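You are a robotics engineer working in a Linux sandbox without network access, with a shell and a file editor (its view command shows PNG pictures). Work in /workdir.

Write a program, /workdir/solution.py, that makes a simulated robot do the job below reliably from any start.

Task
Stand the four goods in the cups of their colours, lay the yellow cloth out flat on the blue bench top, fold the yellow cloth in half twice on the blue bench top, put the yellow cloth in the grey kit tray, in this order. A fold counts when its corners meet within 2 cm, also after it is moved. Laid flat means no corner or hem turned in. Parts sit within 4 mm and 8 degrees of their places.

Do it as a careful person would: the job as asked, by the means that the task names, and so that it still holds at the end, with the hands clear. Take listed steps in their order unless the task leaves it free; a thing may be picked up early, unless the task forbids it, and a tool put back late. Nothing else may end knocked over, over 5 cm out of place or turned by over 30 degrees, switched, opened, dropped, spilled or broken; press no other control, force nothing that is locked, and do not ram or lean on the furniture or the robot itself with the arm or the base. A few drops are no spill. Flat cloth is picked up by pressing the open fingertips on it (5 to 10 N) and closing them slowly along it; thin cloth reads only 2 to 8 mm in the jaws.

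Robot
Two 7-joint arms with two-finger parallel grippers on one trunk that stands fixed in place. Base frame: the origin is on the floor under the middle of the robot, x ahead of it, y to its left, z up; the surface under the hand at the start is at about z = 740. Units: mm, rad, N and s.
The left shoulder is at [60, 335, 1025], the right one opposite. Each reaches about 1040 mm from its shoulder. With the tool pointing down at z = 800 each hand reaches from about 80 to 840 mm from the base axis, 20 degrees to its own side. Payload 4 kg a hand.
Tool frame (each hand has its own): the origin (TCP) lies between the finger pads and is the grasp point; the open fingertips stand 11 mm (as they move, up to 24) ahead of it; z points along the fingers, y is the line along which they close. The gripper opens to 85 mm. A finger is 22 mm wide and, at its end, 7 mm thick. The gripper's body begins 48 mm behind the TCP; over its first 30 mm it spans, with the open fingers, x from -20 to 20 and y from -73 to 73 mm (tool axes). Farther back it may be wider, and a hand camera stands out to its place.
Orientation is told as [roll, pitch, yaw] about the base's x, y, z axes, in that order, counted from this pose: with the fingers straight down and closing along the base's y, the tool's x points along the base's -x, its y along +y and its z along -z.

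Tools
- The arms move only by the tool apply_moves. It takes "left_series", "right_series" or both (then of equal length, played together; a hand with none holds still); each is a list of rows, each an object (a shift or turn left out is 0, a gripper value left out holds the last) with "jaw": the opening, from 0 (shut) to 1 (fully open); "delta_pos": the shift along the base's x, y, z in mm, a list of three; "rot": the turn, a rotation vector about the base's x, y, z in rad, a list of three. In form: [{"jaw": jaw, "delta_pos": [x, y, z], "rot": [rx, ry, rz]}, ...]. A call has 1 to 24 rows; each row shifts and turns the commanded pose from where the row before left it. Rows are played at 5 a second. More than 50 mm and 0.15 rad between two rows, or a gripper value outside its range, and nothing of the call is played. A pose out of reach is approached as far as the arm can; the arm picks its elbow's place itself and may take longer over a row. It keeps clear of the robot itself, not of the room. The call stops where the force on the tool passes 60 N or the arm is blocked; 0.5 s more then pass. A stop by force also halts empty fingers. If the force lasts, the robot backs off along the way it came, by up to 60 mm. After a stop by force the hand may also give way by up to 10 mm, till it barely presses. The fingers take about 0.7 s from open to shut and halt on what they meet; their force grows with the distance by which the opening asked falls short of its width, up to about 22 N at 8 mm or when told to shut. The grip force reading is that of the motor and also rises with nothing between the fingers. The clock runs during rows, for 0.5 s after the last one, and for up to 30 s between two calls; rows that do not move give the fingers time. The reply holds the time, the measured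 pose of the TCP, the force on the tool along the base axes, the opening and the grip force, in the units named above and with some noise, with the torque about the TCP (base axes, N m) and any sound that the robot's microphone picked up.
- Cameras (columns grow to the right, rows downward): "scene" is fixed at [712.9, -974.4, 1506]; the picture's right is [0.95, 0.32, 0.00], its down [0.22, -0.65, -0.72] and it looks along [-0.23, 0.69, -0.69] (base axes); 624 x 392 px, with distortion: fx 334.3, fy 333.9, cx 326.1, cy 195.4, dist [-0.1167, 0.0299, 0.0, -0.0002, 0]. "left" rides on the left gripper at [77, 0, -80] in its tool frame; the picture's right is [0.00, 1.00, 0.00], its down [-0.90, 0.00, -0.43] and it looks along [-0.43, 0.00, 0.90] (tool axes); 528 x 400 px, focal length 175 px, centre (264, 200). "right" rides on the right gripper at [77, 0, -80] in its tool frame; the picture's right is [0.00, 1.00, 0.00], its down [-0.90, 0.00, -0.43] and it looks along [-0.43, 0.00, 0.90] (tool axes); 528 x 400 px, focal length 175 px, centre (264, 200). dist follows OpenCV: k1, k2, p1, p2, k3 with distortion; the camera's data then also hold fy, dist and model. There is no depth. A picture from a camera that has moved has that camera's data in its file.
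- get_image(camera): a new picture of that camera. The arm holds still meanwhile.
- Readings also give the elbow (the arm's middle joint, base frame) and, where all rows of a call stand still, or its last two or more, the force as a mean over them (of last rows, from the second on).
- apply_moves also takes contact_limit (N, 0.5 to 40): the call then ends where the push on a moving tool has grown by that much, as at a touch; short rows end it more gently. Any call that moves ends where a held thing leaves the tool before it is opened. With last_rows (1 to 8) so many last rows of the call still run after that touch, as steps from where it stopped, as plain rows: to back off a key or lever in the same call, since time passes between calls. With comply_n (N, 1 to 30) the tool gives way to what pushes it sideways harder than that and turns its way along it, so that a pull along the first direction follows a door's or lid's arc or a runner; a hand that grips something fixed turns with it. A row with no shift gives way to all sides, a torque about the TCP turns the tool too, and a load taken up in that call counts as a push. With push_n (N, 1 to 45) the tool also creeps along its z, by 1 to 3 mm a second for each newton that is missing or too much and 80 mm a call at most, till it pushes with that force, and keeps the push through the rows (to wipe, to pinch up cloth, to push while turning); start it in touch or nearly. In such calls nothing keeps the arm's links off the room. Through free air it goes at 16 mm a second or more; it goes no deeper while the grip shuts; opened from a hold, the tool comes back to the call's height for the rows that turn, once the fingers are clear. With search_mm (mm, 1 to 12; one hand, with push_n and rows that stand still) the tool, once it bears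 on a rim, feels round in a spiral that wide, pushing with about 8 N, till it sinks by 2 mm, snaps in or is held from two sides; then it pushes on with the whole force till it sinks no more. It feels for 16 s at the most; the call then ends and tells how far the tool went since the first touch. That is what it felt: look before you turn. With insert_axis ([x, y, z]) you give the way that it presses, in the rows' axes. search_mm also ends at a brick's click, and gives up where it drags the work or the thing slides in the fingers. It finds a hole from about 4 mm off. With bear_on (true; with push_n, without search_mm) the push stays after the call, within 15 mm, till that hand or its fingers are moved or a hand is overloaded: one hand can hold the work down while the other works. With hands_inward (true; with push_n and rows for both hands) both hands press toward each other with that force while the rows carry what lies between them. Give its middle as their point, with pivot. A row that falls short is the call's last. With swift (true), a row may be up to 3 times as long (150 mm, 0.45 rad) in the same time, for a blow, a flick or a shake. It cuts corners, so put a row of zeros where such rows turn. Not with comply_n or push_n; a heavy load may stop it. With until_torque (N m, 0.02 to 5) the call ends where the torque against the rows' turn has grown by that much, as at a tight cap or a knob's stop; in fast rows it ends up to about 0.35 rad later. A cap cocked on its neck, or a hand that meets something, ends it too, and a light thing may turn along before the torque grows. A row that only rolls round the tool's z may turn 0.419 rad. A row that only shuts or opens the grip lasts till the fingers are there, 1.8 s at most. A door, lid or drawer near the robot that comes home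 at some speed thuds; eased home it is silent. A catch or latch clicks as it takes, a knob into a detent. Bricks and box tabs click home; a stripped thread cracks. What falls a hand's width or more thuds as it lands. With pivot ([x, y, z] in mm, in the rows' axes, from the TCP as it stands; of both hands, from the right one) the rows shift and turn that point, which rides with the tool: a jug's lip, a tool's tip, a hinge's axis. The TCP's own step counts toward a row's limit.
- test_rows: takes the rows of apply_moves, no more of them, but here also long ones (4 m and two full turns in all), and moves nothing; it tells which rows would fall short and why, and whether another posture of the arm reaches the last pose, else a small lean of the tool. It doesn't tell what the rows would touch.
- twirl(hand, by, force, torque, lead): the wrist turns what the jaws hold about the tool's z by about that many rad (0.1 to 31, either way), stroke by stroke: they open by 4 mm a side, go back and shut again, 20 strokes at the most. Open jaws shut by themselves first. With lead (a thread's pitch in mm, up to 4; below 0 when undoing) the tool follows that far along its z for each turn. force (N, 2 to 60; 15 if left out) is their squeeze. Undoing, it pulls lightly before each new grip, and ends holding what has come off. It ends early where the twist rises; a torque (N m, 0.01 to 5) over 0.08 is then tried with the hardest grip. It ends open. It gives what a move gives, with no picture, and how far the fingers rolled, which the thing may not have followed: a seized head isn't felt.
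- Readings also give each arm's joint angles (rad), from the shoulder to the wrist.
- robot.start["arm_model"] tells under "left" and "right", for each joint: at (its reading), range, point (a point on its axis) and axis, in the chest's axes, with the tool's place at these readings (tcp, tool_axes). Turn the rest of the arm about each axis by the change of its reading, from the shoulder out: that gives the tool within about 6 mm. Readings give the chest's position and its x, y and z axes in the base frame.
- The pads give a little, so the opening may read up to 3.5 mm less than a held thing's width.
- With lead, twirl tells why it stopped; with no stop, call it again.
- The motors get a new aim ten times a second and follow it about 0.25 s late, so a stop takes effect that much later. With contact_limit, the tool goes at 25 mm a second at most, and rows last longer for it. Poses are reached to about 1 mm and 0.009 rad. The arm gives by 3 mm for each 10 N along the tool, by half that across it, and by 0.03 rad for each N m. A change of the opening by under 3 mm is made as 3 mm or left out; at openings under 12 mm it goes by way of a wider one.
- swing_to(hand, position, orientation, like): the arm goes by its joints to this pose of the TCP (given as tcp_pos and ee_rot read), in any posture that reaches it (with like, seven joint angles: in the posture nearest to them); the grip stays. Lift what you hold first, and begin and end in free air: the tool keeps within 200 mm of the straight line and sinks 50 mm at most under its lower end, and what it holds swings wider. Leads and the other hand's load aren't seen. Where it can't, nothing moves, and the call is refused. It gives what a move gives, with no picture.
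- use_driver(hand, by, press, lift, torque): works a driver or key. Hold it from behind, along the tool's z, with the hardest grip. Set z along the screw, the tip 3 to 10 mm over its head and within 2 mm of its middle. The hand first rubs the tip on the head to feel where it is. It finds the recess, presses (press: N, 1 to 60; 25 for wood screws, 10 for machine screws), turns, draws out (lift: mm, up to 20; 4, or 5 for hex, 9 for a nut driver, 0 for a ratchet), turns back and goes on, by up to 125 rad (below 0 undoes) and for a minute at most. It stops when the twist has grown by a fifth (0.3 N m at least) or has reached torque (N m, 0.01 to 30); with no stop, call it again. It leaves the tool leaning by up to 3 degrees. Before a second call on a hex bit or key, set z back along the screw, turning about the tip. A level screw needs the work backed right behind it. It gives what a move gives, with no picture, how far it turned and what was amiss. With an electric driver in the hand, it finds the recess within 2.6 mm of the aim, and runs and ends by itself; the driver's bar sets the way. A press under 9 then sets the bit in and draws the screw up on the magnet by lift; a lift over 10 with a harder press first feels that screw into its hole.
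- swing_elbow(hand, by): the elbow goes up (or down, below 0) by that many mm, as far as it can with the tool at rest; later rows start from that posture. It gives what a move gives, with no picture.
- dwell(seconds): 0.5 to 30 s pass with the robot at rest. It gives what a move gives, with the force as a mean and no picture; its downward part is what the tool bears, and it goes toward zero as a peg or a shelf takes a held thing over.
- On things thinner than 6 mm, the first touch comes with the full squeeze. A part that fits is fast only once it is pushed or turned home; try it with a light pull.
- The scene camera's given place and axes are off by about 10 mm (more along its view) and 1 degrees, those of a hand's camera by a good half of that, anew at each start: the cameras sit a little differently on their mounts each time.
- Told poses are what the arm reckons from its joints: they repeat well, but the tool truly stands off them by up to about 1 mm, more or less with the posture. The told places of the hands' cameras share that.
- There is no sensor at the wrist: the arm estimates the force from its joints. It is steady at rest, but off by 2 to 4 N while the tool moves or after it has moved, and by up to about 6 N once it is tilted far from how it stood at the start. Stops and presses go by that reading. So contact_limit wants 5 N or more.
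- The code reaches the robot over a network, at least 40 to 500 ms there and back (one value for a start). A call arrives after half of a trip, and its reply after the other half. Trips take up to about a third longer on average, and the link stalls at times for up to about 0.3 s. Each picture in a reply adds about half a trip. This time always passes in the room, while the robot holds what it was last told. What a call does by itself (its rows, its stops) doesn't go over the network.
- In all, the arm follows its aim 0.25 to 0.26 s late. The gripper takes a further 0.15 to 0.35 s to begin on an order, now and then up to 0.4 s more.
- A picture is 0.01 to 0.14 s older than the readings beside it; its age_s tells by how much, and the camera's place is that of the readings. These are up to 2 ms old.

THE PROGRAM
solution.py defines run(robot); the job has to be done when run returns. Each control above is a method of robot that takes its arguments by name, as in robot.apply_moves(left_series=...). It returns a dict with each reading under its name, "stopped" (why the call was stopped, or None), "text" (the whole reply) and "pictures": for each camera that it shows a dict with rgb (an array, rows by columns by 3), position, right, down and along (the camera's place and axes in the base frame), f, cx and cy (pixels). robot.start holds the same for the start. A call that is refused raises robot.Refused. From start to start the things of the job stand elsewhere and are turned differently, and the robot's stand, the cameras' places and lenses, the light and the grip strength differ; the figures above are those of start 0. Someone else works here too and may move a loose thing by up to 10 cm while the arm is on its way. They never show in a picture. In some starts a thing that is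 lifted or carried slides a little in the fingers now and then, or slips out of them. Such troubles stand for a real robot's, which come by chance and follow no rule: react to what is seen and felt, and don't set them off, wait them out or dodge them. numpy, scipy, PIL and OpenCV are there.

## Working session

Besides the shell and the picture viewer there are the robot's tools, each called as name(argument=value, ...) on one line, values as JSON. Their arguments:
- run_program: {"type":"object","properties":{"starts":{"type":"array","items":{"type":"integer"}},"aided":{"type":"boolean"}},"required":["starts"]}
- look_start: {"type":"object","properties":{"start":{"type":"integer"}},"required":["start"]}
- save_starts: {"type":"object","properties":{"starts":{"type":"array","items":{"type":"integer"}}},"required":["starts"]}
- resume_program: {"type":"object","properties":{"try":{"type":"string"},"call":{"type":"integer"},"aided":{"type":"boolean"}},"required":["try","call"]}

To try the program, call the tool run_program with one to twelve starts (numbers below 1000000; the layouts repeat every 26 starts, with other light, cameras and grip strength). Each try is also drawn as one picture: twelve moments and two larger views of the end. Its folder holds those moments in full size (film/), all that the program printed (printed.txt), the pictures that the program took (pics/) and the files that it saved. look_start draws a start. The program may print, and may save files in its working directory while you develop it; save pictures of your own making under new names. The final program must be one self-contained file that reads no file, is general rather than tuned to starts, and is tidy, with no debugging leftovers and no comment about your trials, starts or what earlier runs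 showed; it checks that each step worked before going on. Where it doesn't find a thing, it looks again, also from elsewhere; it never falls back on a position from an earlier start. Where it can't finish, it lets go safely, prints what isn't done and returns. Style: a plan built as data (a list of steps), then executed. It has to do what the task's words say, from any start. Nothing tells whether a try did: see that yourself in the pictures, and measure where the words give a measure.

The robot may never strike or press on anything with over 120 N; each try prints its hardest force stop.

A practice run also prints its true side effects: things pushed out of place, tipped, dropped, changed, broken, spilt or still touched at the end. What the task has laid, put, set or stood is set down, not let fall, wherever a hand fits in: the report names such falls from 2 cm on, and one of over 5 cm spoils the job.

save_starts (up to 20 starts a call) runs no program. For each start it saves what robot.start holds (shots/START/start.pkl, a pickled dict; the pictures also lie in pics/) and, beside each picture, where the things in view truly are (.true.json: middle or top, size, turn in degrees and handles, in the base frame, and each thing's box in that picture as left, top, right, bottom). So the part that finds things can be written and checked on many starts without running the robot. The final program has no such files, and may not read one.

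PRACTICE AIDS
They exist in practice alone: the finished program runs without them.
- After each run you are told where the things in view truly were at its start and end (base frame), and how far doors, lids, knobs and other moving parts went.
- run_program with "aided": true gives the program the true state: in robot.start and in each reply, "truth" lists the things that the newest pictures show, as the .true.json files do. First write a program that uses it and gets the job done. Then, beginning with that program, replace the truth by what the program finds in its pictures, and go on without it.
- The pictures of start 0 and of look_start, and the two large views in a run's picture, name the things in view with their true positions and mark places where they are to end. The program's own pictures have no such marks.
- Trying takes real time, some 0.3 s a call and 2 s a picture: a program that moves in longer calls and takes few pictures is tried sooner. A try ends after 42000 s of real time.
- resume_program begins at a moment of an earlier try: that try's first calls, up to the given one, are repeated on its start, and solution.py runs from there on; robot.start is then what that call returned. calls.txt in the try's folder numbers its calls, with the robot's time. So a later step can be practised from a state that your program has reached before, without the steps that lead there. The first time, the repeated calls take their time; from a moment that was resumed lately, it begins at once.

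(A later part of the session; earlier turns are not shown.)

```bash
cd /workdir && cat src/70_cloth_seen.py src/72_cloth_hands.py src/74_spread.py src/76_fold.py src/90_plan.py
```

```text
# ---------------------------------------------------------------- the cloth's outline

CLOTH = 315.0    # side of the square cloth
SPACING = 2.0    # between the points of an outline


def cross(a, b):
    return a[..., 0] * b[..., 1] - a[..., 1] * b[..., 0]


class Outline:
    """The cloth's silhouette on a level surface, as evenly spaced points that run anticlockwise."""

    def __init__(self, points):
        points = gaussian_filter1d(points, 0.8, axis=0, mode="wrap")
        area = cross(points, np.roll(points, -1, 0)).sum() / 2
        loop = np.r_[points, points[:1]][::int(np.sign(area))]
        run = np.r_[0, np.cumsum(np.linalg.norm(np.diff(loop, axis=0), axis=1))]
        self.points = np.stack([np.interp(np.arange(0, run[-1], SPACING), run, loop[:, k]) for k in (0, 1)], 1)
        self.area = abs(float(area))
        moments = cv2.moments(self.points.astype(np.float32))
        self.middle = np.array([moments["m10"], moments["m01"]]) / moments["m00"]

    @property
    def spread(self):
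        """The share of the cloth's full area that it covers."""
        return self.area / CLOTH ** 2

    def angles(self, arm):
        """The inner angle at every point, between the points that far before and after it."""
        steps = int(arm / SPACING)
        before, after = (np.roll(self.points, shift, 0) - self.points for shift in (steps, -steps))
        return np.arctan2(cross(after, before), (after * before).sum(1)) % (2 * np.pi)

    @cached_property
    def corners(self):
        """Indices of the points where the outline bends sharply outward."""
        angles = (self.angles(10.0) + self.angles(24.0)) / 2
        return np.flatnonzero((angles == minimum_filter1d(angles, 17, mode="wrap")) & (angles < 2.35))

    def between(self, first, last):
        """The points from one index on to another."""
        return self.points[(first + np.arange((last - first) % len(self.points) + 1)) % len(self.points)]

    def depth(self, xy):
        """How far a point lies inside the outline."""
        return cv2.pointPolygonTest(self.points.astype(np.float32), tuple(map(float, xy)), True)

    @cached_property
    def frame(self):
        """The four corners, anticlockwise, of the quadrilateral whose sides fit the outline best."""
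        corners = cv2.boxPoints(cv2.minAreaRect(self.points.astype(np.float32))).astype(float)
        corners = corners[::int(np.sign(cross(corners[1] - corners[0], corners[2] - corners[1])))]
        for _ in range(3):
            sides = np.roll(corners, -1, 0) - corners
            offsets = self.points[:, None] - corners
            nearest = np.abs(cross(sides, offsets) / np.linalg.norm(sides, axis=1)).argmin(1)
            shares = (offsets * sides).sum(2) / (sides ** 2).sum(1)
            lines = []
            for k in range(4):
                points = self.points[(nearest == k) & (np.abs(shares[:, k] - 0.5) < 0.42)]
                points = points if len(points) > 5 else corners[[k, (k + 1) % 4]]
                lines.append(cv2.fitLine(points.astype(np.float32), cv2.DIST_L1, 0, 0.01, 0.01).reshape(2, 2))
            if any(abs(cross(lines[k - 1][0], lines[k][0])) < 0.5 for k in range(4)):
                break
            corners = np.array([p + u * cross(q - p, v) / cross(u, v)
                                for (u, p), (v, q) in zip(lines[-1:] + lines, lines)], float)
        return corners

    @property
    def sides(self):
        return np.linalg.norm(np.roll(self.frame, -1, 0) - self.frame, axis=1)

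    @property
    def corner_gaps(self):
        """How far the outline stays from each corner of its frame."""
        return np.linalg.norm(self.points[:, None] - self.frame, axis=2).min(0)

    @property
    def raggedness(self):
        """The greatest distance from the outline to its frame."""
        frame = self.frame.astype(np.float32)
        return max(abs(cv2.pointPolygonTest(frame, tuple(point), True)) for point in self.points)


def trace_cloth(view, level=BENCH_Z + 2):
    """The outline of the largest yellow patch in a picture (or None), and whether all of it shows."""
    count, labels, stats, _ = cv2.connectedComponentsWithStats(cv2.morphologyEx(view.mask("yellow"), cv2.MORPH_CLOSE, disc(1)))
    if count < 2 or stats[1:, cv2.CC_STAT_AREA].max() < 300:
        return None, False
    patch = (labels == 1 + stats[1:, cv2.CC_STAT_AREA].argmax()).astype(np.uint8)
    pixels, normals = view.outline(patch)
    if len(pixels) < 30:
        return None, False
    beyond = pixels + 4 * normals
    fingers = (sample(view.hsv[..., 1], beyond) < 0.2) & (beyond[:, 1] > 0.55 * view.size[1])
    whole = view.inside(cv2.findNonZero(patch)[:, 0], 5).all() and fingers.sum() < 4
    return Outline(view.on_level(pixels, level)), bool(whole)
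# ---------------------------------------------------------------- handling the cloth

# The fingers close across the yaw, from the opening, while the hand shifts by the level vector draw.
Grip = namedtuple("Grip", "xy yaw opening draw", defaults=(np.zeros(2),))
# A straight pull that lays hanging cloth down; the heading points from the right hand to the left one.
Lay = namedtuple("Lay", "end direction heading travel")

PARKED = {"left": Pose(np.array([330.0, 380.0, 1020.0]), tool(np.pi), JAW_MAX),
          "right": Pose(np.array([380.0, -420.0, 1020.0]), tool(-2.2), JAW_MAX)}


def reaching(hand, tip, yaw, jaw=0.0, splay=np.zeros(2), level=False):
    """The pose with the fingertips at tip, leant from or toward the shoulder as far as the arm requires;
    if level, only in the way that keeps both fingertips at one height."""
    outward = unit((tip - SHOULDER[hand])[:2])
    if posture(hand, tip, FINGERS_DOWN).span < 450:
        outward = -outward
    if level:
        outward = along(yaw) * np.copysign(1.0, along(yaw) @ outward)
    poses = []
    for lean in np.arange(0.0, 0.6 if level else 1.2, 0.04):
        rot = tool(yaw, 0.0, splay + lean * outward)
        pose = Pose(tip - rot[:, 2] * fingertip(jaw), rot, jaw)
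        arm = posture(hand, pose.pos, rot)
        slack = min(714 - arm.span, arm.span - 290, 200 * (1.88 - arm.bend), 200 * (arm.bend - 0.33))
        if slack > 0:
            return pose
        poses.append((slack - 20 * lean, pose))
    return max(poses, key=lambda option: option[0])[1]


def slant(pose):
    return float(np.arccos(np.clip(-pose.rot[2, 2], -1, 1)))


def overhead(xy, distance):
    """A pose from which the left hand's camera sees what lies round xy, clear of its own fingers."""
    for lean in np.arange(0.0, 0.7, 0.05):
        rot = tool(np.pi, 0.0, lean * unit(xy - SHOULDER["left"][:2]))
        pose = Pose(at(xy, BENCH_Z) - rot @ np.array([77 - 0.1 * distance, 0, distance - 80]), rot, JAW_MAX)
        if ease("left", pose.pos, rot) > 0:
            break
    return pose


def see_cloth(job, xy):
    """The whole outline of the cloth, which is expected round xy."""
    job.go({**job.rise("left"), **job.rise("right")})
    bench = job.bench
    places = [np.array([(bench.near + bench.far) / 2 - 60, y]) for y in (bench.left - 300, bench.left - 550, bench.left - 750)]
    outline = None
    for distance in (420, 460, 500, 500, 500, 500):
        xy = np.clip(xy, [300, -200], [720, bench.left - 200])
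        job.go({"left": overhead(xy, distance), "right": PARKED["right"]}, {})
        outline, whole = trace_cloth(job.look("left"))
        if whole:
            return outline
        if not outline and not places:
            break
        xy = outline.middle if outline else places.pop(0)
    if not outline:
        raise Trouble("the cloth was not found")
    return outline


def plan_lay(job, angle, span, width, travels, signs=(1, -1), wish=None):
    """The lay with this heading that has room on the bench and is easiest to reach. The function wish adds
    costs for the places where it might end."""
    bench = job.bench
    ends = np.stack(np.meshgrid(np.arange(max(bench.near, 255), bench.far, 10.0), np.arange(-200, 420, 10.0)), -1).reshape(-1, 2)
    border = np.array([(a, b) for a in np.linspace(0, 1, 6) for b in np.linspace(-0.5, 0.5, 5) if a in (0, 1) or abs(b) == 0.5])
    options = []
    for sign, travel in itertools.product(signs, travels):
        line, direction = along(angle), sign * across(along(angle))
        swept = ends[:, None] + (15 - border[:, :1] * (travel + 15)) * direction + border[:, 1:] * width * line
        room = np.minimum((bench.margins(swept) - [12, 60, 12, 130]).min(2), job.tray.distance(swept) - 35).min(1)
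        cost = 4 * np.maximum(-room, 0) + 0.6 * (max(travels) - travel)
        for hand, (back, least, most) in itertools.product(HANDS, ((0, 400, 690), (0.8 * travel, 400, 760))):
            tips = ends - back * direction + SIDE[hand] * span / 2 * line
            distance = np.linalg.norm(tips - SHOULDER[hand][:2], axis=1)
            cost += (0.5 * np.maximum(distance - most, 0) + 0.04 * distance) * (1 if span else 0.3)
            cost += 0.7 * np.maximum(least - distance, 0) + 2 * np.maximum(260 - tips[:, 0], 0)
        if wish:
            cost += wish(ends, direction)
        options.append((cost.min(), Lay(ends[cost.argmin()], direction, angle, travel)))
    return min(options, key=lambda option: option[0])[1]


class Hold:
    """Grips for one hand or both, and the poses in which the hands carry the cloth by them."""

    def __init__(self, grips, splay=0.0):
        self.grips, self.splay = grips, splay
        tips = {hand: grip.xy + grip.draw for hand, grip in grips.items()}
        line = tips["left"] - tips["right"] if len(grips) == 2 else np.zeros(2)
        self.middle, self.span = np.mean(list(tips.values()), 0), norm(line)
        self.heading = np.pi / 2 + wrap(heading(line) - np.pi / 2)

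    def poses(self, middle, height, angle, jaw=0.0, wider=0.0, level=False):
        return {hand: reaching(hand, at(middle + SIDE[hand] * (self.span + wider) / 2 * along(angle), BENCH_Z + height),
                               grip.yaw + angle - self.heading, jaw, -SIDE[hand] * self.splay * along(angle), level)
                for hand, grip in self.grips.items()}

    def open_poses(self, height):
        return {hand: reaching(hand, at(grip.xy, BENCH_Z + height), grip.yaw, grip.opening,
                               -SIDE[hand] * self.splay * along(self.heading), level=True)
                for hand, grip in self.grips.items()}

    def comfort(self, lay):
        """How well the arms can take these grips and end the lay with them; below 0 they cannot."""
        stages = self.open_poses(5), self.poses(lay.end, 10, lay.heading)
        comforts = [ease(hand, pose.pos, pose.rot) for poses in stages for hand, pose in poses.items()]
        comforts += [2 * arm_gap(poses) for poses in stages if len(poses) == 2]
        return min(comforts) + 0.02 * np.minimum(comforts, 150).mean()


def best_hold(grips, lay_for, splay=0.0):
    """Share two grips out to the hands, or give one to the left, and turn each hand the way that suits it best.
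    Returns the hold, its lay and their comfort."""
    options = []
    for order in itertools.permutations(grips):
        hold = Hold(dict(zip(HANDS, order)), splay)
        if abs(hold.heading - np.pi / 2) < 1.9:
            lay = lay_for(hold)
            for flips in itertools.product((0, np.pi), repeat=len(grips)):
                turned = Hold({hand: grip._replace(yaw=grip.yaw + flip) for hand, grip, flip in zip(HANDS, order, flips)}, splay)
                options.append((turned, lay, turned.comfort(lay)))
    return max(options, key=lambda option: option[2])


def holding(job):
    return [hand for hand in HANDS if 0.7 < job.arms.opening(hand) < 18]


def pinch(job, hold, floor=0.0):
    """Press the open fingertips on the cloth and close them along it."""
    arms, grips = job.arms, hold.grips
    apart = {hand: at(SIDE[hand] * 50 * along(hold.heading) * (len(grips) - 1), 0.0) for hand in grips}
    job.go({**job.rise("left"), **job.rise("right")},
           {**PARKED, **{hand: pose._replace(pos=pose.pos + apart[hand]) for hand, pose in hold.open_poses(floor + 150).items()}},
           hold.open_poses(floor + 45))
    down = {hand: pose._replace(pos=pose.pos + 11 * np.sin(slant(pose)) * UP) for hand, pose in hold.open_poses(floor + 5).items()}
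    job.go({**down, "step": 22})
    rows = int(np.ceil(max(grip.opening for grip in grips.values()) / 13))
    shares = np.r_[np.linspace(0, 1, rows + 1), 1, 1]
    job.go(*({hand: Pose(arms.pos(hand) + share * at(grip.draw, 0.0), None, (1 - share) * grip.opening)
              for hand, grip in grips.items()} for share in shares), push_n=7.0)
    debug("pinched", [arms.opening(hand) for hand in grips], [arms.tip(hand)[2] for hand in grips], [slant(p) for p in down.values()])
    if set(holding(job)) != set(grips):
        raise Trouble("the fingers missed the cloth")


def hang_and_lay(job, hold, lay, length, last_height):
    """Lift the cloth, of which this length hangs down, and pull it along the lay while lowering it, at first
    so gently that the bench draws its lower edge back."""
    def leg(back, height, step=30, **options):
        return {**hold.poses(lay.end - back * lay.direction, height, lay.heading, **options), "step": step}

    start = lay.end - lay.travel * lay.direction
    legs = [{**hold.poses(hold.middle, 50, hold.heading, level=True), "step": 25}]
    for share in np.linspace(0, 1, 5)[1:]:
        legs.append({**hold.poses(hold.middle + share ** 2 * (start - hold.middle), 50 + (length - 25) * min(1.5 * share, 1),
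                                  hold.heading + share * (lay.heading - hold.heading)), "step": 40})
    job.go(*legs, {"rows": 2})
    debug_look(job, hold, "hanging")
    run_up = max(lay.travel - length + 10, 0.22 * lay.travel)
    job.go(leg(lay.travel - run_up, length - 18), leg((lay.travel - run_up + 35) / 2, length / 2 + 5),
           leg(35, 28, level=True), leg(0, last_height, 20, level=True))
    if set(holding(job)) != set(hold.grips):
        raise Trouble("the cloth slipped out of the fingers")


def open_hands(job, shifts, opening):
    """Open the fingers while the hands shift by their level vectors, and lift them off."""
    here = {hand: job.arms.pos(hand) for hand in shifts}
    legs = [{hand: Pose(here[hand] + share * at(shift, 0.0), None, share * opening) for hand, shift in shifts.items()}
            for share in (1 / 3, 2 / 3, 1, 1)]
    job.go(*legs, {**{hand: Pose(here[hand] + at(1.3 * shift, 70.0)) for hand, shift in shifts.items()}, "step": 24})


def free_hands(job):
    """Set down whatever cloth the hands still hold, where the bench is clear, and open them."""
    hands = holding(job)
    empty = [hand for hand in HANDS if hand not in hands]
    if empty:
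        job.arms.move({hand: Pose(jaw=45.0) for hand in empty}, {}, {hand: job.rise(hand)[hand] for hand in empty},
                      {hand: PARKED[hand] for hand in empty})
    if hands:
        hold = Hold({hand: Grip(job.arms.tip(hand)[:2], yaw_of(job.arms.rot(hand)), 0.0) for hand in hands}, 0.15)
        lay = plan_lay(job, np.pi / 2, 200, 300, [250], signs=[1])
        height = max(job.arms.tip(hands[0])[2] - BENCH_Z, 40)
        job.arms.move(hold.poses(hold.middle, height, hold.heading), hold.poses(lay.end - 200 * lay.direction, height, hold.heading),
                      {**hold.poses(lay.end, 20, hold.heading), "step": 30})
        open_hands(job, {hand: np.zeros(2) for hand in hands}, 45.0)
# ---------------------------------------------------------------- spreading the cloth

def is_flat(outline):
    debug("flat?", outline.spread, outline.sides, outline.corner_gaps, outline.raggedness)
    return (outline.spread > 0.94 and np.abs(outline.sides - CLOTH).max() < 14 and outline.corner_gaps.max() < 14
            and outline.raggedness < 11)


def tip_grip(outline, index):
    """A grip that closes across a tip of the outline."""
    tip = outline.points[index]
    flanks = outline.points[(index + np.r_[-22:-8, 9:23]) % len(outline.points)]
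    inward = unit(flanks.mean(0) - tip)
    return Grip(tip + 26 * inward, heading(inward), 48.0)


def corner_grip(outline, index, partner):
    """A grip at a corner that closes along the edge toward the partner corner, with the inner finger at rest."""
    if outline.angles(50.0)[index] < 1.2:
        return tip_grip(outline, index)
    corner, opening = outline.points[index], VAR["w"]
    edge = unit(outline.points[partner] - corner)
    inward = across(edge) * np.sign(cross(edge, outline.middle - corner))
    xy = corner + edge * (opening / 2 + VAR["flap"]) + 11 * inward
    for _ in range(20):
        inner, outer = (outline.depth(xy + side * opening / 2 * edge) for side in (1, -1))
        if inner < 8:
            xy = xy + 1.5 * inward
        elif outer < VAR["flap"] - 1:
            xy = xy + 1.5 * edge
    return Grip(xy, heading(inward), opening, opening / 2 * edge)


def edge_pairs(outline, lay):
    """Pairs of corners, as (cost, first, second), ordered by how much they look like the ends of one of the
    cloth's own edges. What trailed in the last lay hung lowest, so it is a true corner."""
    points, angles = outline.points, outline.angles(30.0)
    ahead = points @ lay.direction - (points @ lay.direction).min() if lay else np.zeros(len(points))
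    pairs = []
    for first, second in itertools.permutations(outline.corners, 2):
        chord = points[second] - points[first]
        offsets = cross(outline.between(first, second) - points[first], unit(chord))
        if 190 < norm(chord) < 345 and offsets.max() < 70:
            cost = max(CLOTH - 5 - norm(chord), 3 * (norm(chord) - CLOTH - 8), 0) / 25 + offsets.max() / 12 - offsets.min() / 25
            cost += np.maximum(np.abs(angles[[first, second]] - np.pi / 2) - 0.2, 0).sum() / 0.5
            pairs.append((cost + min(ahead[first], ahead[second]) / 15, first, second))
    return sorted(pairs)


def spreading_lay(job, outline, hold):
    """The lay for a hold by two hands: sideways on, with the cloth's body trailing."""
    sign = -np.sign(cross(along(hold.heading), outline.middle - hold.middle))
    return plan_lay(job, np.pi / 2, hold.span, max(hold.span, CLOTH), [400, 370, 340], [sign])


def next_hold(job, outline, last):
    """Choose how to lift the cloth next, given the last hold and its lay. Returns the hold, its lay and the
    length that will hang down."""
    hold, lay = last
    points, choices = outline.points, []
    ends = np.argsort(points @ lay.direction)[[0, -1]] if lay else None
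    pairs = edge_pairs(outline, lay)[:3]
    debug("pairs", [(round(cost, 1), points[a].round(), points[b].round()) for cost, a, b in pairs])
    for cost, first, second in pairs:
        if cost < (9.0 if hold and len(hold.grips) == 2 else 1.5):
            choices.append([corner_grip(outline, first, second), corner_grip(outline, second, first)])
    if hold and len(hold.grips) == 1 and norm(points[ends[0]] - points[ends[1]]) > 270:
        choices.append([tip_grip(outline, end) for end in ends])
    for grips in choices:
        hold, new, comfort = best_hold(grips, lambda hold: spreading_lay(job, outline, hold))
        debug("comfort", comfort)
        if comfort > 0:
            return hold, new, 305 * min(1.0, 290 / hold.span)
    tip = ends[0] if lay else np.argmax(np.linalg.norm(points - outline.middle, axis=1) - 12 * outline.angles(24.0))
    hold, new, _ = best_hold([tip_grip(outline, tip)], lambda _: plan_lay(job, 0.0, 0.0, 220, [490, 450, 410], [1]))
    return hold, new, 420.0


def release_corners(job, hold, lay):
    shifts = {hand: SIDE[hand] * norm(grip.draw) * along(lay.heading) for hand, grip in hold.grips.items()}
    open_hands(job, shifts, 56.0)


def spread_cloth(job):
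    """Lift and lay the cloth, each time by better corners, until it lies flat."""
    last = None, None
    for _ in range(16):
        outline = see_cloth(job, job.cloth_place)
        job.cloth_place = outline.middle
        debug_tell(job, "seen", outline)
        if is_flat(outline):
            job.cloth = outline
            return
        hold, lay, length = next_hold(job, outline, last)
        debug_hold(hold, lay)
        try:
            pinch(job, hold)
            hang_and_lay(job, hold, lay, length, VAR["h"])
            release_corners(job, hold, lay)
            last, job.cloth_place = (hold, lay), lay.end - length / 2 * lay.direction
        except Trouble as trouble:
            note(f"The cloth needs another try: {trouble}.")
            free_hands(job)
            last = None, None
    raise Trouble("the cloth does not lie flat")
# ---------------------------------------------------------------- folding the cloth and stowing it

def side_middle(outline, k):
    """Where the outline crosses the line between the middles of its frame's side k and the opposite one,
    and the inward direction there."""
    middles = (outline.frame + np.roll(outline.frame, -1, 0)) / 2
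    inward = unit(middles[(k + 2) % 4] - middles[k])
    offsets = outline.points - middles[k]
    close = (np.abs(cross(offsets, inward)) < 30) & (offsets @ inward < 60)
    return middles[k] + inward * (np.median(offsets[close] @ inward) if close.any() else 0.0), inward


def fold(job, k, inset, opening, splay, lay_for):
    """Lift the cloth by the middles of side k and the opposite one, so that it hangs in two equal halves,
    and lay it down like that."""
    grips = [Grip(point + inset * inward, heading(inward), opening)
             for point, inward in (side_middle(job.cloth, side % 4) for side in (k, k + 2))]
    hold, lay, comfort = best_hold(grips, lay_for, splay)
    debug("comfort", comfort)
    debug_hold(hold, lay)
    if comfort < 0:
        raise Trouble("the cloth lies out of reach")
    pinch(job, hold)
    hang_and_lay(job, hold, lay, (CLOTH - opening) / 2, 9.0)
    open_hands(job, {hand: 28 * lay.direction for hand in HANDS}, 50.0)
    job.go({hand: Pose(job.arms.pos(hand) + at(SIDE[hand] * 50 * along(lay.heading), 50.0)) for hand in HANDS})
    job.cloth, job.crease = see_cloth(job, lay.end - 55 * lay.direction), lay.direction
    job.cloth_place = job.cloth.middle
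    debug_tell(job, "folded", job.cloth)


def has_size(outline, length, width):
    sides = np.sort(outline.sides)
    debug("size?", outline.spread, outline.sides, outline.corner_gaps, outline.raggedness)
    return np.abs(sides - [width, width, length, length]).max() < 40


def fold_once(job):
    def handy(ends, direction):
        return sum(np.maximum(np.linalg.norm(ends - 55 * direction - SHOULDER[hand][:2], axis=1) - 690, 0) for hand in HANDS)

    frame = job.cloth.frame
    k = int(abs(frame[1, 1] - frame[0, 1]) > abs(frame[2, 1] - frame[1, 1]))
    # Turned in the air by most of a quarter turn, the cloth lies right for both hands at the next fold.
    fold(job, k, 12.0, 44.0, 0.0, lambda hold: plan_lay(job, 0.35, hold.span, CLOTH, [270, 240], wish=handy))
    if not has_size(job.cloth, CLOTH, CLOTH / 2):
        raise Trouble("the first fold is uneven")


def fold_again(job):
    def by_the_tray(ends, _):
        return 0.4 * np.linalg.norm(ends - job.tray.point(CLOTH_BAY, 0) - [50, 320], axis=1)

    fold(job, int(np.argmax(job.cloth.sides[:2])), 17.0, 82.0, 0.15,
         lambda hold: plan_lay(job, np.pi / 2, hold.span, CLOTH / 2, [250, 220], [1], by_the_tray))
    if not has_size(job.cloth, CLOTH / 2, CLOTH / 2):
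        raise Trouble("the second fold is uneven")


def tow_path(start, inward, behind, bay, entry):
    """Places, heights and headings for a hand that tows cloth, of which the length behind trails, in a curve
    to the tray and over its wall."""
    controls = np.array([start, start - 110 * inward, bay - 260 * entry, bay - 130 * entry])
    shares = np.linspace(0, 1, 13)[1:, None]
    curve = np.hstack([(1 - shares) ** 3, 3 * (1 - shares) ** 2 * shares, 3 * (1 - shares) * shares ** 2, shares ** 3]) @ controls
    last = (behind - 36) / 2
    way = [(xy, min(norm(xy - start) * 1.5, 95.0)) for xy in curve]
    way += [(bay - 80 * entry, 90.0), (bay + (last - 30) * entry, 30.0), (bay + last * entry, 13.0)]
    tail, angles = start + behind * inward, [heading(-inward)]
    for xy, _ in way:
        angles.append(angles[-1] + wrap(heading(xy - tail) - angles[-1]))
        tail = xy - 0.7 * behind * along(angles[-1])
    angles[-2:] = [angles[-1] + wrap(heading(entry) - angles[-1])] * 2
    return [(at(xy, BENCH_Z + z), angle) for (xy, z), angle in zip(way, angles[1:])]


def stow_cloth(job):
    """Take the folded cloth by its crease and draw it over the tray's wall into its bay."""
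    job.go({"left": PARKED["left"]})
    find_tray(job)
    edge, inward = min((side_middle(job.cloth, k) for k in range(4)), key=lambda side: side[1] @ job.crease)
    start, bay = edge + 36 * inward, job.tray.point(CLOTH_BAY, 0)
    behind = 2 * (job.cloth.middle - edge) @ inward - 36
    options = []
    for side, twist in itertools.product((-np.pi / 2, 0, np.pi / 2), (np.pi / 2, -np.pi / 2)):
        entry = along(job.tray.yaw + side)
        hold = Hold({CARRIER: Grip(edge + 8 * inward, heading(-inward) + twist, 56.0, 28 * inward)})
        path = tow_path(start, inward, behind, bay, entry)
        poses = [reaching(CARRIER, tip, angle + twist) for tip, angle in path]
        rolls = [posture(CARRIER, pose.pos, pose.rot).roll for pose in [hold.open_poses(5)[CARRIER]] + poses]
        comfort = min(200 * (2.95 - np.abs(np.unwrap(rolls)).max()), hand_gap(poses[-1], job.obstacles()) - 3, 10)
        detour = np.linalg.norm(np.diff([tip for tip, _ in path], axis=0), axis=1).sum()
        options.append((comfort - 0.1 * detour, hold, poses, entry))
    _, hold, poses, entry = max(options, key=lambda option: option[0])
    debug("comfort", [round(option[0]) for option in options], entry)
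    pinch(job, hold, floor=3.0)
    legs = [{CARRIER: pose, "step": 25} for pose in poses]
    job.go(*legs[:4]); debug_look(job, hold, "towing")
    job.go(*legs[4:]); debug_look(job, hold, "towed")
    open_hands(job, {CARRIER: 20 * entry}, 40.0)
    job.cloth, whole = trace_cloth(job.look_from(CARRIER, viewpoint(CARRIER, bay + [40, 0], 930.0, 0.0)), TRAY_FLOOR_Z + 5)
    debug_tell(job, "stowed", job.cloth)
# ---------------------------------------------------------------- the plan

PLAN = [
    ("find the bench and the tray", get_bearings),
    ("stand the four goods in their cups", stand_goods),
    ("lay the cloth out flat", spread_cloth),
    ("fold the cloth in half", fold_once),
    ("fold the cloth in half again", fold_again),
    ("put the cloth in the tray", stow_cloth),
]


def run(robot):
    job = Job(robot)
    for index, (title, step) in enumerate(PLAN):
        try:
            step(job)
        except Trouble as trouble:
            note(f"Stopped: {trouble}.")
            note("Not done: " + "; ".join(title for title, _ in PLAN[index:]))
            return
        note(f"Done: {title}.")
```

```bash
cd /workdir && cat exp/dbg.py exp/v1.py dev/hook.py dev/build.sh dev/mock.py dev/lib.py dev/tops.py dev/sum.sh dev/side.py dev/show.py dev/mkstate.py
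```

```text
# ======== dev helpers for the cloth stage
import os
_LIMIT = 700
VAR = dict(w=40.0, flap=5.0, h=12.0)
def truth(job):
    for e in _LOG[::-1]:
        for t in e[1].get('truth') or []:
            if 'own_corners' in t: return t
def debug_tell(job, label, outline=None):
    t = truth(job)
    if not t: note(label, 'call', len(_LOG) - 1); return
    c = np.array(t['own_corners'])
    d = [norm(c[k] - c[(k + 1) % 4]) for k in range(4)] + [norm(c[0] - c[2]), norm(c[1] - c[3])]
    note(label, 'call', len(_LOG) - 1, c.astype(int).tolist(), np.round(d).astype(int).tolist(), 'open', t['lies_open'], 'top', t['top_z'])
def debug_look(job, hold, label):
    job.look(next(iter(hold.grips))); debug_tell(job, label)
def debug_hold(hold, lay):
    note('hold', len(_LOG) - 1, {h: [*np.round(g.xy, 1).tolist(), round(float(g.yaw), 2), g.opening] for h, g in hold.grips.items()}, 'span', hold.span, 'lay', lay.end, lay.direction, lay.travel)
import random
_R = random.Random(os.urandom(8))
_next_hold = next_hold
def next_hold(job, outline, last):
    VAR.update(flap=_R.choice([4.0, 9.0]), kind=_R.choice(['air', 'press', 'pull', 'high']))
    VAR['h'] = dict(air=13.0, press=16.0, pull=20.0, high=30.0)[VAR['kind']]
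    note('var', VAR)
    return _next_hold(job, outline, last)
_release = release_corners
def release_corners(job, hold, lay):
    edge = len(hold.grips) == 2 and any(norm(g.draw) > 0 for g in hold.grips.values())
    job.edge_lays = getattr(job, 'edge_lays', 0) + edge
    def pose(height, wider, jaw=0.0): return hold.poses(lay.end, height, lay.heading, jaw, wider, True)
    if not edge or VAR['kind'] == 'air': return _release(job, hold, lay)
    if VAR['kind'] == 'press':
        tilt = 11 * np.sin(max(slant(p) for p in pose(0, 0).values()))
        job.go({**pose(3 + tilt, -20), 'rows': 3}, {**pose(-0.5 + tilt, -20), 'rows': 2}, *[pose(-0.5 + tilt, -20 + 1.2 * j, j) for j in (10, 20, 30, 40, 52, 52)], {})
        job.go({**pose(70, 45, 52), 'step': 24})
    if VAR['kind'] == 'pull':
        job.arms.move({**pose(18, 28), 'rows': 3}); open_hands(job, {h: SIDE[h] * 20 * along(lay.heading) for h in HANDS}, 56.0)
    if VAR['kind'] == 'high':
        open_hands(job, {h: SIDE[h] * 8 * along(lay.heading) for h in HANDS}, 70.0)
_is_flat = is_flat
def is_flat(outline):
    ok = _is_flat(outline); n = getattr(_JOBS[0], 'edge_lays', 0)
    return (ok and n >= 3) or (n >= 5 and outline.spread > 0.88)
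def soft_goods(job):
    try: stand_goods(job)
    except Trouble as t: note('goods failed', t)
PLAN[1] = ('goods', soft_goods)
# ======== dev only
import pickle as _pk, time as _tm, traceback as _tb
np.set_printoptions(precision=2, suppress=True, linewidth=220)
_f = open('dbg.txt', 'w'); _LOG = []
def _fmt(x):
    if isinstance(x, (float, np.floating)): return '%.2f' % x
    if isinstance(x, (Tray, Bench)): return str(np.array(x))
    return str(x)
def debug(*a): print('   ', *map(_fmt, a), file=_f, flush=True)
def note(*a): print('##', *map(_fmt, a), file=_f, flush=True)
class _Rec:
    def __init__(s, r): s._r = r; s.start = r.start; s.Refused = r.Refused; _LOG.append(('start', r.start, {}))
    def __getattr__(s, n):
        def f(**k):
            t = _tm.time(); r = getattr(s._r, n)(**k); r.pop('arm_model', None); _LOG.append((n, r, k))
            o = {a: b for a, b in k.items() if 'series' not in a}
            if 'left_tcp_pos' in r:
                hs = [h for h in HANDS if h + '_series' in k or k.get('hand') == h]
                print(len(_LOG) - 1, 't%.1f' % r['t'], n if n != 'apply_moves' else 'mv%d' % len(k[hs[0] + '_series']), o or '',
                      *['%s%s w%.1f F%s e%d' % (h[0], np.round(r[h + '_tcp_pos']).astype(int).tolist(), r[h + '_gripper_width'], np.round(r[h + '_contact_force']).astype(int).tolist(), r[h + '_elbow'][1]) for h in hs],
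                      r['stopped'] or '', *[f'{a}: {b}' for a, b in r.items() if 'reach' in a or 'sound' in a or 'heard' in a], file=_f, flush=True)
            else: print(len(_LOG) - 1, n, o, file=_f, flush=True)
            if r.get('t', 0) > globals().get('_LIMIT', 1e9): raise RuntimeError('dev time limit')
            return r
        return f
_run = run
_JOBS = []; _init0 = Job.__init__
def _init1(self, robot): _JOBS.append(self); _init0(self, robot)
Job.__init__ = _init1
def run(robot):
    t = _tm.time()
    try: _run(_Rec(robot))
    except Exception: print(_tb.format_exc(), file=_f, flush=True); print('CRASH')
    finally:
        print('wall %.0f cpu %.0f' % (_tm.time() - t, _tm.process_time()), file=_f, flush=True)
        _pk.dump(_LOG, open('log.pkl', 'wb'))
        j = _JOBS[0]
        _pk.dump(dict(cams={h: vars(c) for h, c in j.cameras.items()}, bench=tuple(j.bench), tray=tuple(j.tray)), open('job.pkl', 'wb'))
#!/bin/bash
# usage: build.sh [extra files inserted before the hook]
cd /workdir; (for f in src/*.py "$@" dev/hook.py; do cat $f; echo; echo; done) > solution.py; python3 -m py_compile solution.py
# kinematic dry run of the cloth stage with scripted outlines: catches code errors, reports reach and arm gaps
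import sys,os; os.chdir('/tmp'); src=open('/workdir/solution.py').read(); exec(compile(src,'solution.py','exec'))
def poly(P):
    P=np.array(P,float); return Outline(np.concatenate([np.linspace(a,b,60,endpoint=False) for a,b in zip(P,np.roll(P,-1,0))]))
def rect(c,d,l,w): return poly([c+d*a*l/2+across(d)*b*w/2 for a,b in ((-1,-1),(1,-1),(1,1),(-1,1))])
class R:
    class Refused(Exception): pass
    def __init__(s):
        s.p={h:PARKED[h].pos.copy() for h in HANDS}; s.r={h:PARKED[h].rot.copy() for h in HANDS}; s.w={h:85.0 for h in HANDS}; s.start=s.read(); s.worst={}; s.rows=0
    def read(s):
        d={'stopped':None,'t':0}
        for h in HANDS:
            d[h+'_tcp_pos']=s.p[h].tolist(); d[h+'_ee_rot']=Rotation.from_matrix(s.r[h]@FINGERS_DOWN).as_euler('xyz'); d[h+'_gripper_width']=max(s.w[h],3)
            d[h+'_joint angles']=[0]*6+[posture(h,s.p[h],s.r[h]).roll]; d[h+'_contact_force']=[0,0,0]
        return d
    def apply_moves(s,**k):
        n=len(k.get('left_series') or k['right_series']); assert n<=24
        for i in range(n):
            s.rows+=1
            for h in HANDS:
                if h+'_series' in k:
                    row=k[h+'_series'][i]; assert norm(row['delta_pos'])<=50 and norm(row['rot'])<=0.15
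                    s.p[h]=s.p[h]+row['delta_pos']; s.r[h]=turn(row['rot'])@s.r[h]; s.w[h]=row.get('jaw',s.w[h]/85)*85
                a=posture(h,s.p[h],s.r[h])
                for key,v in (('span',735-a.span),('near',a.span-250),('bend',2.1-a.bend),('roll',3.05-abs(a.roll)),('low',hand_corners(Pose(s.p[h],s.r[h],s.w[h]))[:,2].min()-740)): s.worst[h[0]+key]=min(s.worst.get(h[0]+key,999),v)
            s.worst['gap']=min(s.worst.get('gap',999),arm_gap({h:Pose(s.p[h],s.r[h]) for h in HANDS}))
        return s.read()
def debug(*a):
    if a[0]=="comfort": print("      ",*a)
def note(*a): pass
def debug_look(*a): pass
def debug_tell(*a): pass
LAST=[]; is_flat=globals().get("_is_flat",is_flat)
def debug_hold(hold,lay):
    print('    ',{k:round(float(v),2) for k,v in rob.worst.items() if v<(0.15 if k[1:] in('bend','roll') else 12 if k[1:]!='low' else -1)},rob.rows); rob.worst.clear()
    LAST.append((hold,lay)); print('  hold',round(hold.heading,2),round(hold.span),'lay',lay.end,lay.direction,lay.travel)
def trace_cloth(view,level=0):
    if not LAST: return poly(np.array([(-80,-60),(60,-80),(70,30),(20,140),(-70,50)])+job.cloth_place),True
    hold,lay=LAST[-1]; d=lay.direction; n=across(d); e=lay.end
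    if len(hold.grips)==1: return poly([e+20*d,e-250*d+80*n,e-400*d,e-250*d-80*n]),True
    if hold.span>330: return poly([e+200*n,e-220*d,e-200*n]),True
    if STEP==fold_once: return rect(e-60*d,d,157,315),True
    if STEP in(fold_again,stow_cloth): return rect(e-45*d,d,157,157),True
    return rect(e-146*d,d,315,315),True
def find_tray(job): job.look_from('right',viewpoint('right',job.tray.point(53,0),1000,0.3,0.1))
Job.look=lambda s,h:None
for near,by,tray in ((216,-55,None),(420,95,None),(420,-55,None),(216,95,None),(216,-5,Tray(366,-108,-1.46))):
    rob=R(); job=Job.__new__(Job); job.robot=rob; job.arms=Arms(rob); job.bench=Bench(near,near+578,by-549,by+549); job.tray=tray or Tray(near+199,by-290,0.0)
    job.goods={}; job.seated=set(GOODS); set_tray(job,job.tray); job.cloth_place=np.array([near+240.,by+230]); LAST.clear(); _JOBS[:]=[job]; print(job.bench)
    for title,STEP in [p[:2] for p in PLAN[2:]]: STEP(job)
    debug_hold(*LAST[-1])
import glob,pickle,sys,time,os
os.environ.setdefault('OMP_NUM_THREADS','1'); os.environ.setdefault('OPENBLAS_NUM_THREADS','1')
exec(compile('\n\n'.join(open(f).read() for f in sorted(glob.glob('/workdir/src/*.py'))),'sol','exec'))
def debug(*a): print("   ",*a)
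VAR=dict(w=40.0,flap=5.0,h=12.0)
np.set_printoptions(precision=2,suppress=True,linewidth=200)
def load(run):
    L=pickle.load(open(f'/workdir/runs/{run}/log.pkl','rb')); st=L[0][1]; cams={}; V=[]
    for h in HANDS:
        if os.path.exists(f'/workdir/runs/{run}/job.pkl'):
            cams[h]=Camera.__new__(Camera); vars(cams[h]).update(pickle.load(open(f'/workdir/runs/{run}/job.pkl','rb'))['cams'][h])
        else: cams[h]=Camera(st['pictures'][h],np.array(st[h+'_tcp_pos'])); cams[h].balance(st['pictures'][h])
    last=None
    for i,e in enumerate(L):
        r=e[1]
        if 'left_tcp_pos' in r: last=r
        for h in HANDS:
            if h in r.get('pictures',{}) and last:
                v=View(h,cams[h],r['pictures'][h],last[h+'_tcp_pos']); v.i=i; v.state=last; v.truth=r.get('truth'); V.append(v)
    return L,cams,V
def thing(T,n,key='centre'):
    for t in T or []:
        if n in t['name'] and key in t: return t
def bgr(v): return np.clip(v.rgb[:,:,::-1]*255,0,255).astype('uint8').copy()
def tile(ims,cols,out='/workdir/view/a.png',sc=1):
    ims=[cv2.resize(i,None,fx=sc,fy=sc,interpolation=cv2.INTER_AREA if sc<1 else cv2.INTER_CUBIC) for i in ims]
    h=max(i.shape[0] for i in ims); w=max(i.shape[1] for i in ims)
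    ims=[cv2.copyMakeBorder(i,0,h-i.shape[0],0,w-i.shape[1],0) for i in ims]
    while len(ims)%cols: ims.append(np.zeros_like(ims[0]))
    cv2.imwrite(out,np.vstack([np.hstack(ims[i:i+cols]) for i in range(0,len(ims),cols)]))
_cal={}
def loadc(run):
    L,cams,V=load(run); f=f'/workdir/runs/{run}/fix.pkl'
    if os.path.exists(f'/workdir/runs/{run}/job.pkl'):
        j=pickle.load(open(f'/workdir/runs/{run}/job.pkl','rb')); return L,cams,V,Bench(*j['bench']),Tray(*j['tray'])
    if not os.path.exists(f):
        k=next((i for i in range(2,len(V)-7) if [v.hand for v in V[i:i+8]]==['left','right']*4),None)
        b,t,a=calibrate(V[k:k+8],cams); pickle.dump(({h:cams[h].fix for h in cams},tuple(b),tuple(t)),open(f,'wb'))
    fx,b,t=pickle.load(open(f,'rb'))
    for h in cams: cams[h].fix=fx[h]
    return L,cams,V,Bench(*b),Tray(*t)
def topview(v,c=None,half=230,cell=1.0,z=743,marks=True):
    t=thing(v.truth,'cloth')
    if c is None: c=np.array(t['centre'][:2])
    g=np.arange(half,-half,-cell); G=np.stack(np.meshgrid(g,g,indexing='ij'),-1)+c
    im=cv2.remap(bgr(v),v.project(at(G,z)).astype('float32'),None,cv2.INTER_CUBIC)
    if t and marks:
        for k,p in enumerate(t['own_corners']):
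            q=v.on_level(v.project(np.array(p)),z); px=((c+half-q)/cell)[::-1].astype(int)
            cv2.circle(im,tuple(map(int,px)),4,(0,0,255) if p[2]<748 else (255,0,255),1); cv2.putText(im,str(k),(int(px[0])+5,int(px[1])-5),0,0.4,(0,0,0),1)
    return im
def draw_outline(im,o,c,half=230,frame=True):
    px=lambda q:tuple(int(round(x)) for x in (c+half-q)[::-1])
    for p in o.points[::2]: cv2.circle(im,px(p),0,(0,0,0),-1)
    for k in o.corners: cv2.circle(im,px(o.points[k]),6,(255,255,255),1)
    if frame:
        for k in range(4): cv2.line(im,px(o.frame[k-1]),px(o.frame[k]),(0,255,0),1)
def draw_grips(im,grips,c,half=230):
    for h,g in grips.items():
        a=along(g.yaw); n=across(a)
        for s in (-1,1):
            q=np.array([g.xy+a*u+n*s*(g.opening/2+w) for u,w in ((-11,0),(11,0),(11,7),(-11,7))])
            cv2.polylines(im,[np.round((c+half-q)[:,::-1]).astype(np.int32)],True,(0,0,255) if h=='right' else (255,0,0),2)
# usage: tops.py NNN cols scale label1 label2 ... : top views at the calls noted with these labels
import sys,re; sys.path.insert(0,'/workdir/dev'); from lib import *
ims=[]
runs=sorted([os.path.basename(d) for d in glob.glob(f'/workdir/runs/{sys.argv[1]}*')],key=lambda s:[int(x) for x in re.findall(r'\d+',s)])
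for run in runs:
    L,cams,V,b,t=loadc(run); txt=open(f'/workdir/runs/{run}/dbg.txt').read()
    for lab in sys.argv[4:]:
        for m in re.findall(r'## %s call (\d+)'%lab,txt) or [None]:
            if m is None: ims.append(np.zeros((460,460,3),'uint8')); continue
            v=[v for v in V if v.i<=int(m)][-1]; im=topview(v); cv2.putText(im,f'{run} {lab} #{v.i}',(4,16),0,0.55,(255,255,255),1); ims.append(im)
tile(ims,int(sys.argv[2]),sc=float(sys.argv[3]))
#!/bin/bash
# usage: sum.sh NNN [pattern]
for d in $(ls -d /workdir/runs/$1_* | sort -V); do echo "=== $(basename $d)"; grep -E "${2:-^##|Error|heard|wall}" $d/dbg.txt | grep -v "Done: find" | cut -c1-${3:-170}; done
import sys; sys.path.insert(0,'/workdir/dev'); from lib import *
L,cams,V,b,t=loadc(sys.argv[1])
ims=[]
for v in V:
    if v.i>0 and v.hand=='right':
        im=(np.clip(v.rgb[185:305,160:370][::-1,::-1,::-1],0,1)**0.65*255).astype('uint8').copy(); cv2.putText(im,str(v.i),(4,16),0,0.45,(255,255,255),1); ims.append(im)
tile(ims,3,sc=2.1)
# usage: show.py run cols scale i1 i2 ...  (call numbers of get_image)
import sys; sys.path.insert(0,'/workdir/dev'); from lib import *
ims=[]
cols,sc=int(sys.argv[1]),float(sys.argv[2])
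for a in sys.argv[3:]:
    if '_' in a: L,cams,V=load(a); run=a; continue
    for v in V:
        if v.i==int(a):
            im=bgr(v); cv2.putText(im,f'{run} #{v.i} {v.hand}',(4,14),0,0.5,(255,255,255),1); ims.append(im)
tile(ims,cols,sc=sc)
# usage: mkstate.py RUN... -> exp/state.py (job state for resume_program; chosen by matching the wrist camera's lens)
import sys; sys.path.insert(0,'/workdir/dev'); from lib import *
S=[]
for run in sys.argv[1:]:
    L,cams,V,b,t=loadc(run)
    v=[v for v in V if v.hand=='right'][-1] if any(v.hand=='right' for v in V) else None
    tr=[thing(v.truth,'kit tray') for v in V if thing(v.truth,'kit tray')]
    if tr: t=Tray(tr[-1]['centre'][0],tr[-1]['centre'][1],np.radians(tr[-1]['yaw']+90))
    S.append(dict(run=run,cams={h:{k:np.asarray(x).tolist() for k,x in vars(c).items()} for h,c in cams.items()},bench=list(map(float,b)),tray=list(map(float,t))))
open('/workdir/exp/state.py','w').write(f'_STATES = {S!r}\n'+'''
def _resume(self, robot):
    self.robot, self.arms, self.views = robot, Arms(robot), []
    if 'left_tcp_pos' not in robot.start: self.arms.call('dwell', seconds=0.5)
    def gap(s):
        return sum(norm(Camera(pics[h], self.arms.pos(h)).mount - s['cams'][h]['mount']) for h in pics)
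    pics = {h: robot.get_image(camera=h)['pictures'][h] for h in HANDS} if len(_STATES) > 1 else {}
    s = min(_STATES, key=gap); note('state of', s['run'], [round(gap(s), 2) for s in _STATES])
    self.cameras = {}
    for h in HANDS:
        self.cameras[h] = Camera.__new__(Camera); vars(self.cameras[h]).update({k: np.array(x, np.float32 if k == 'gain' else float) for k, x in s['cams'][h].items()})
    self.bench, self.tray = Bench(*s['bench']), Tray(*s['tray'])
    self.goods, self.seated, self.lost, self.heap = {}, set(GOODS), set(), np.zeros((0, 3))
    set_tray(self, self.tray)
    for k, x in globals().get('_EXTRA', {}).items(): setattr(self, k, x)
Job.__init__ = _resume
''')
```

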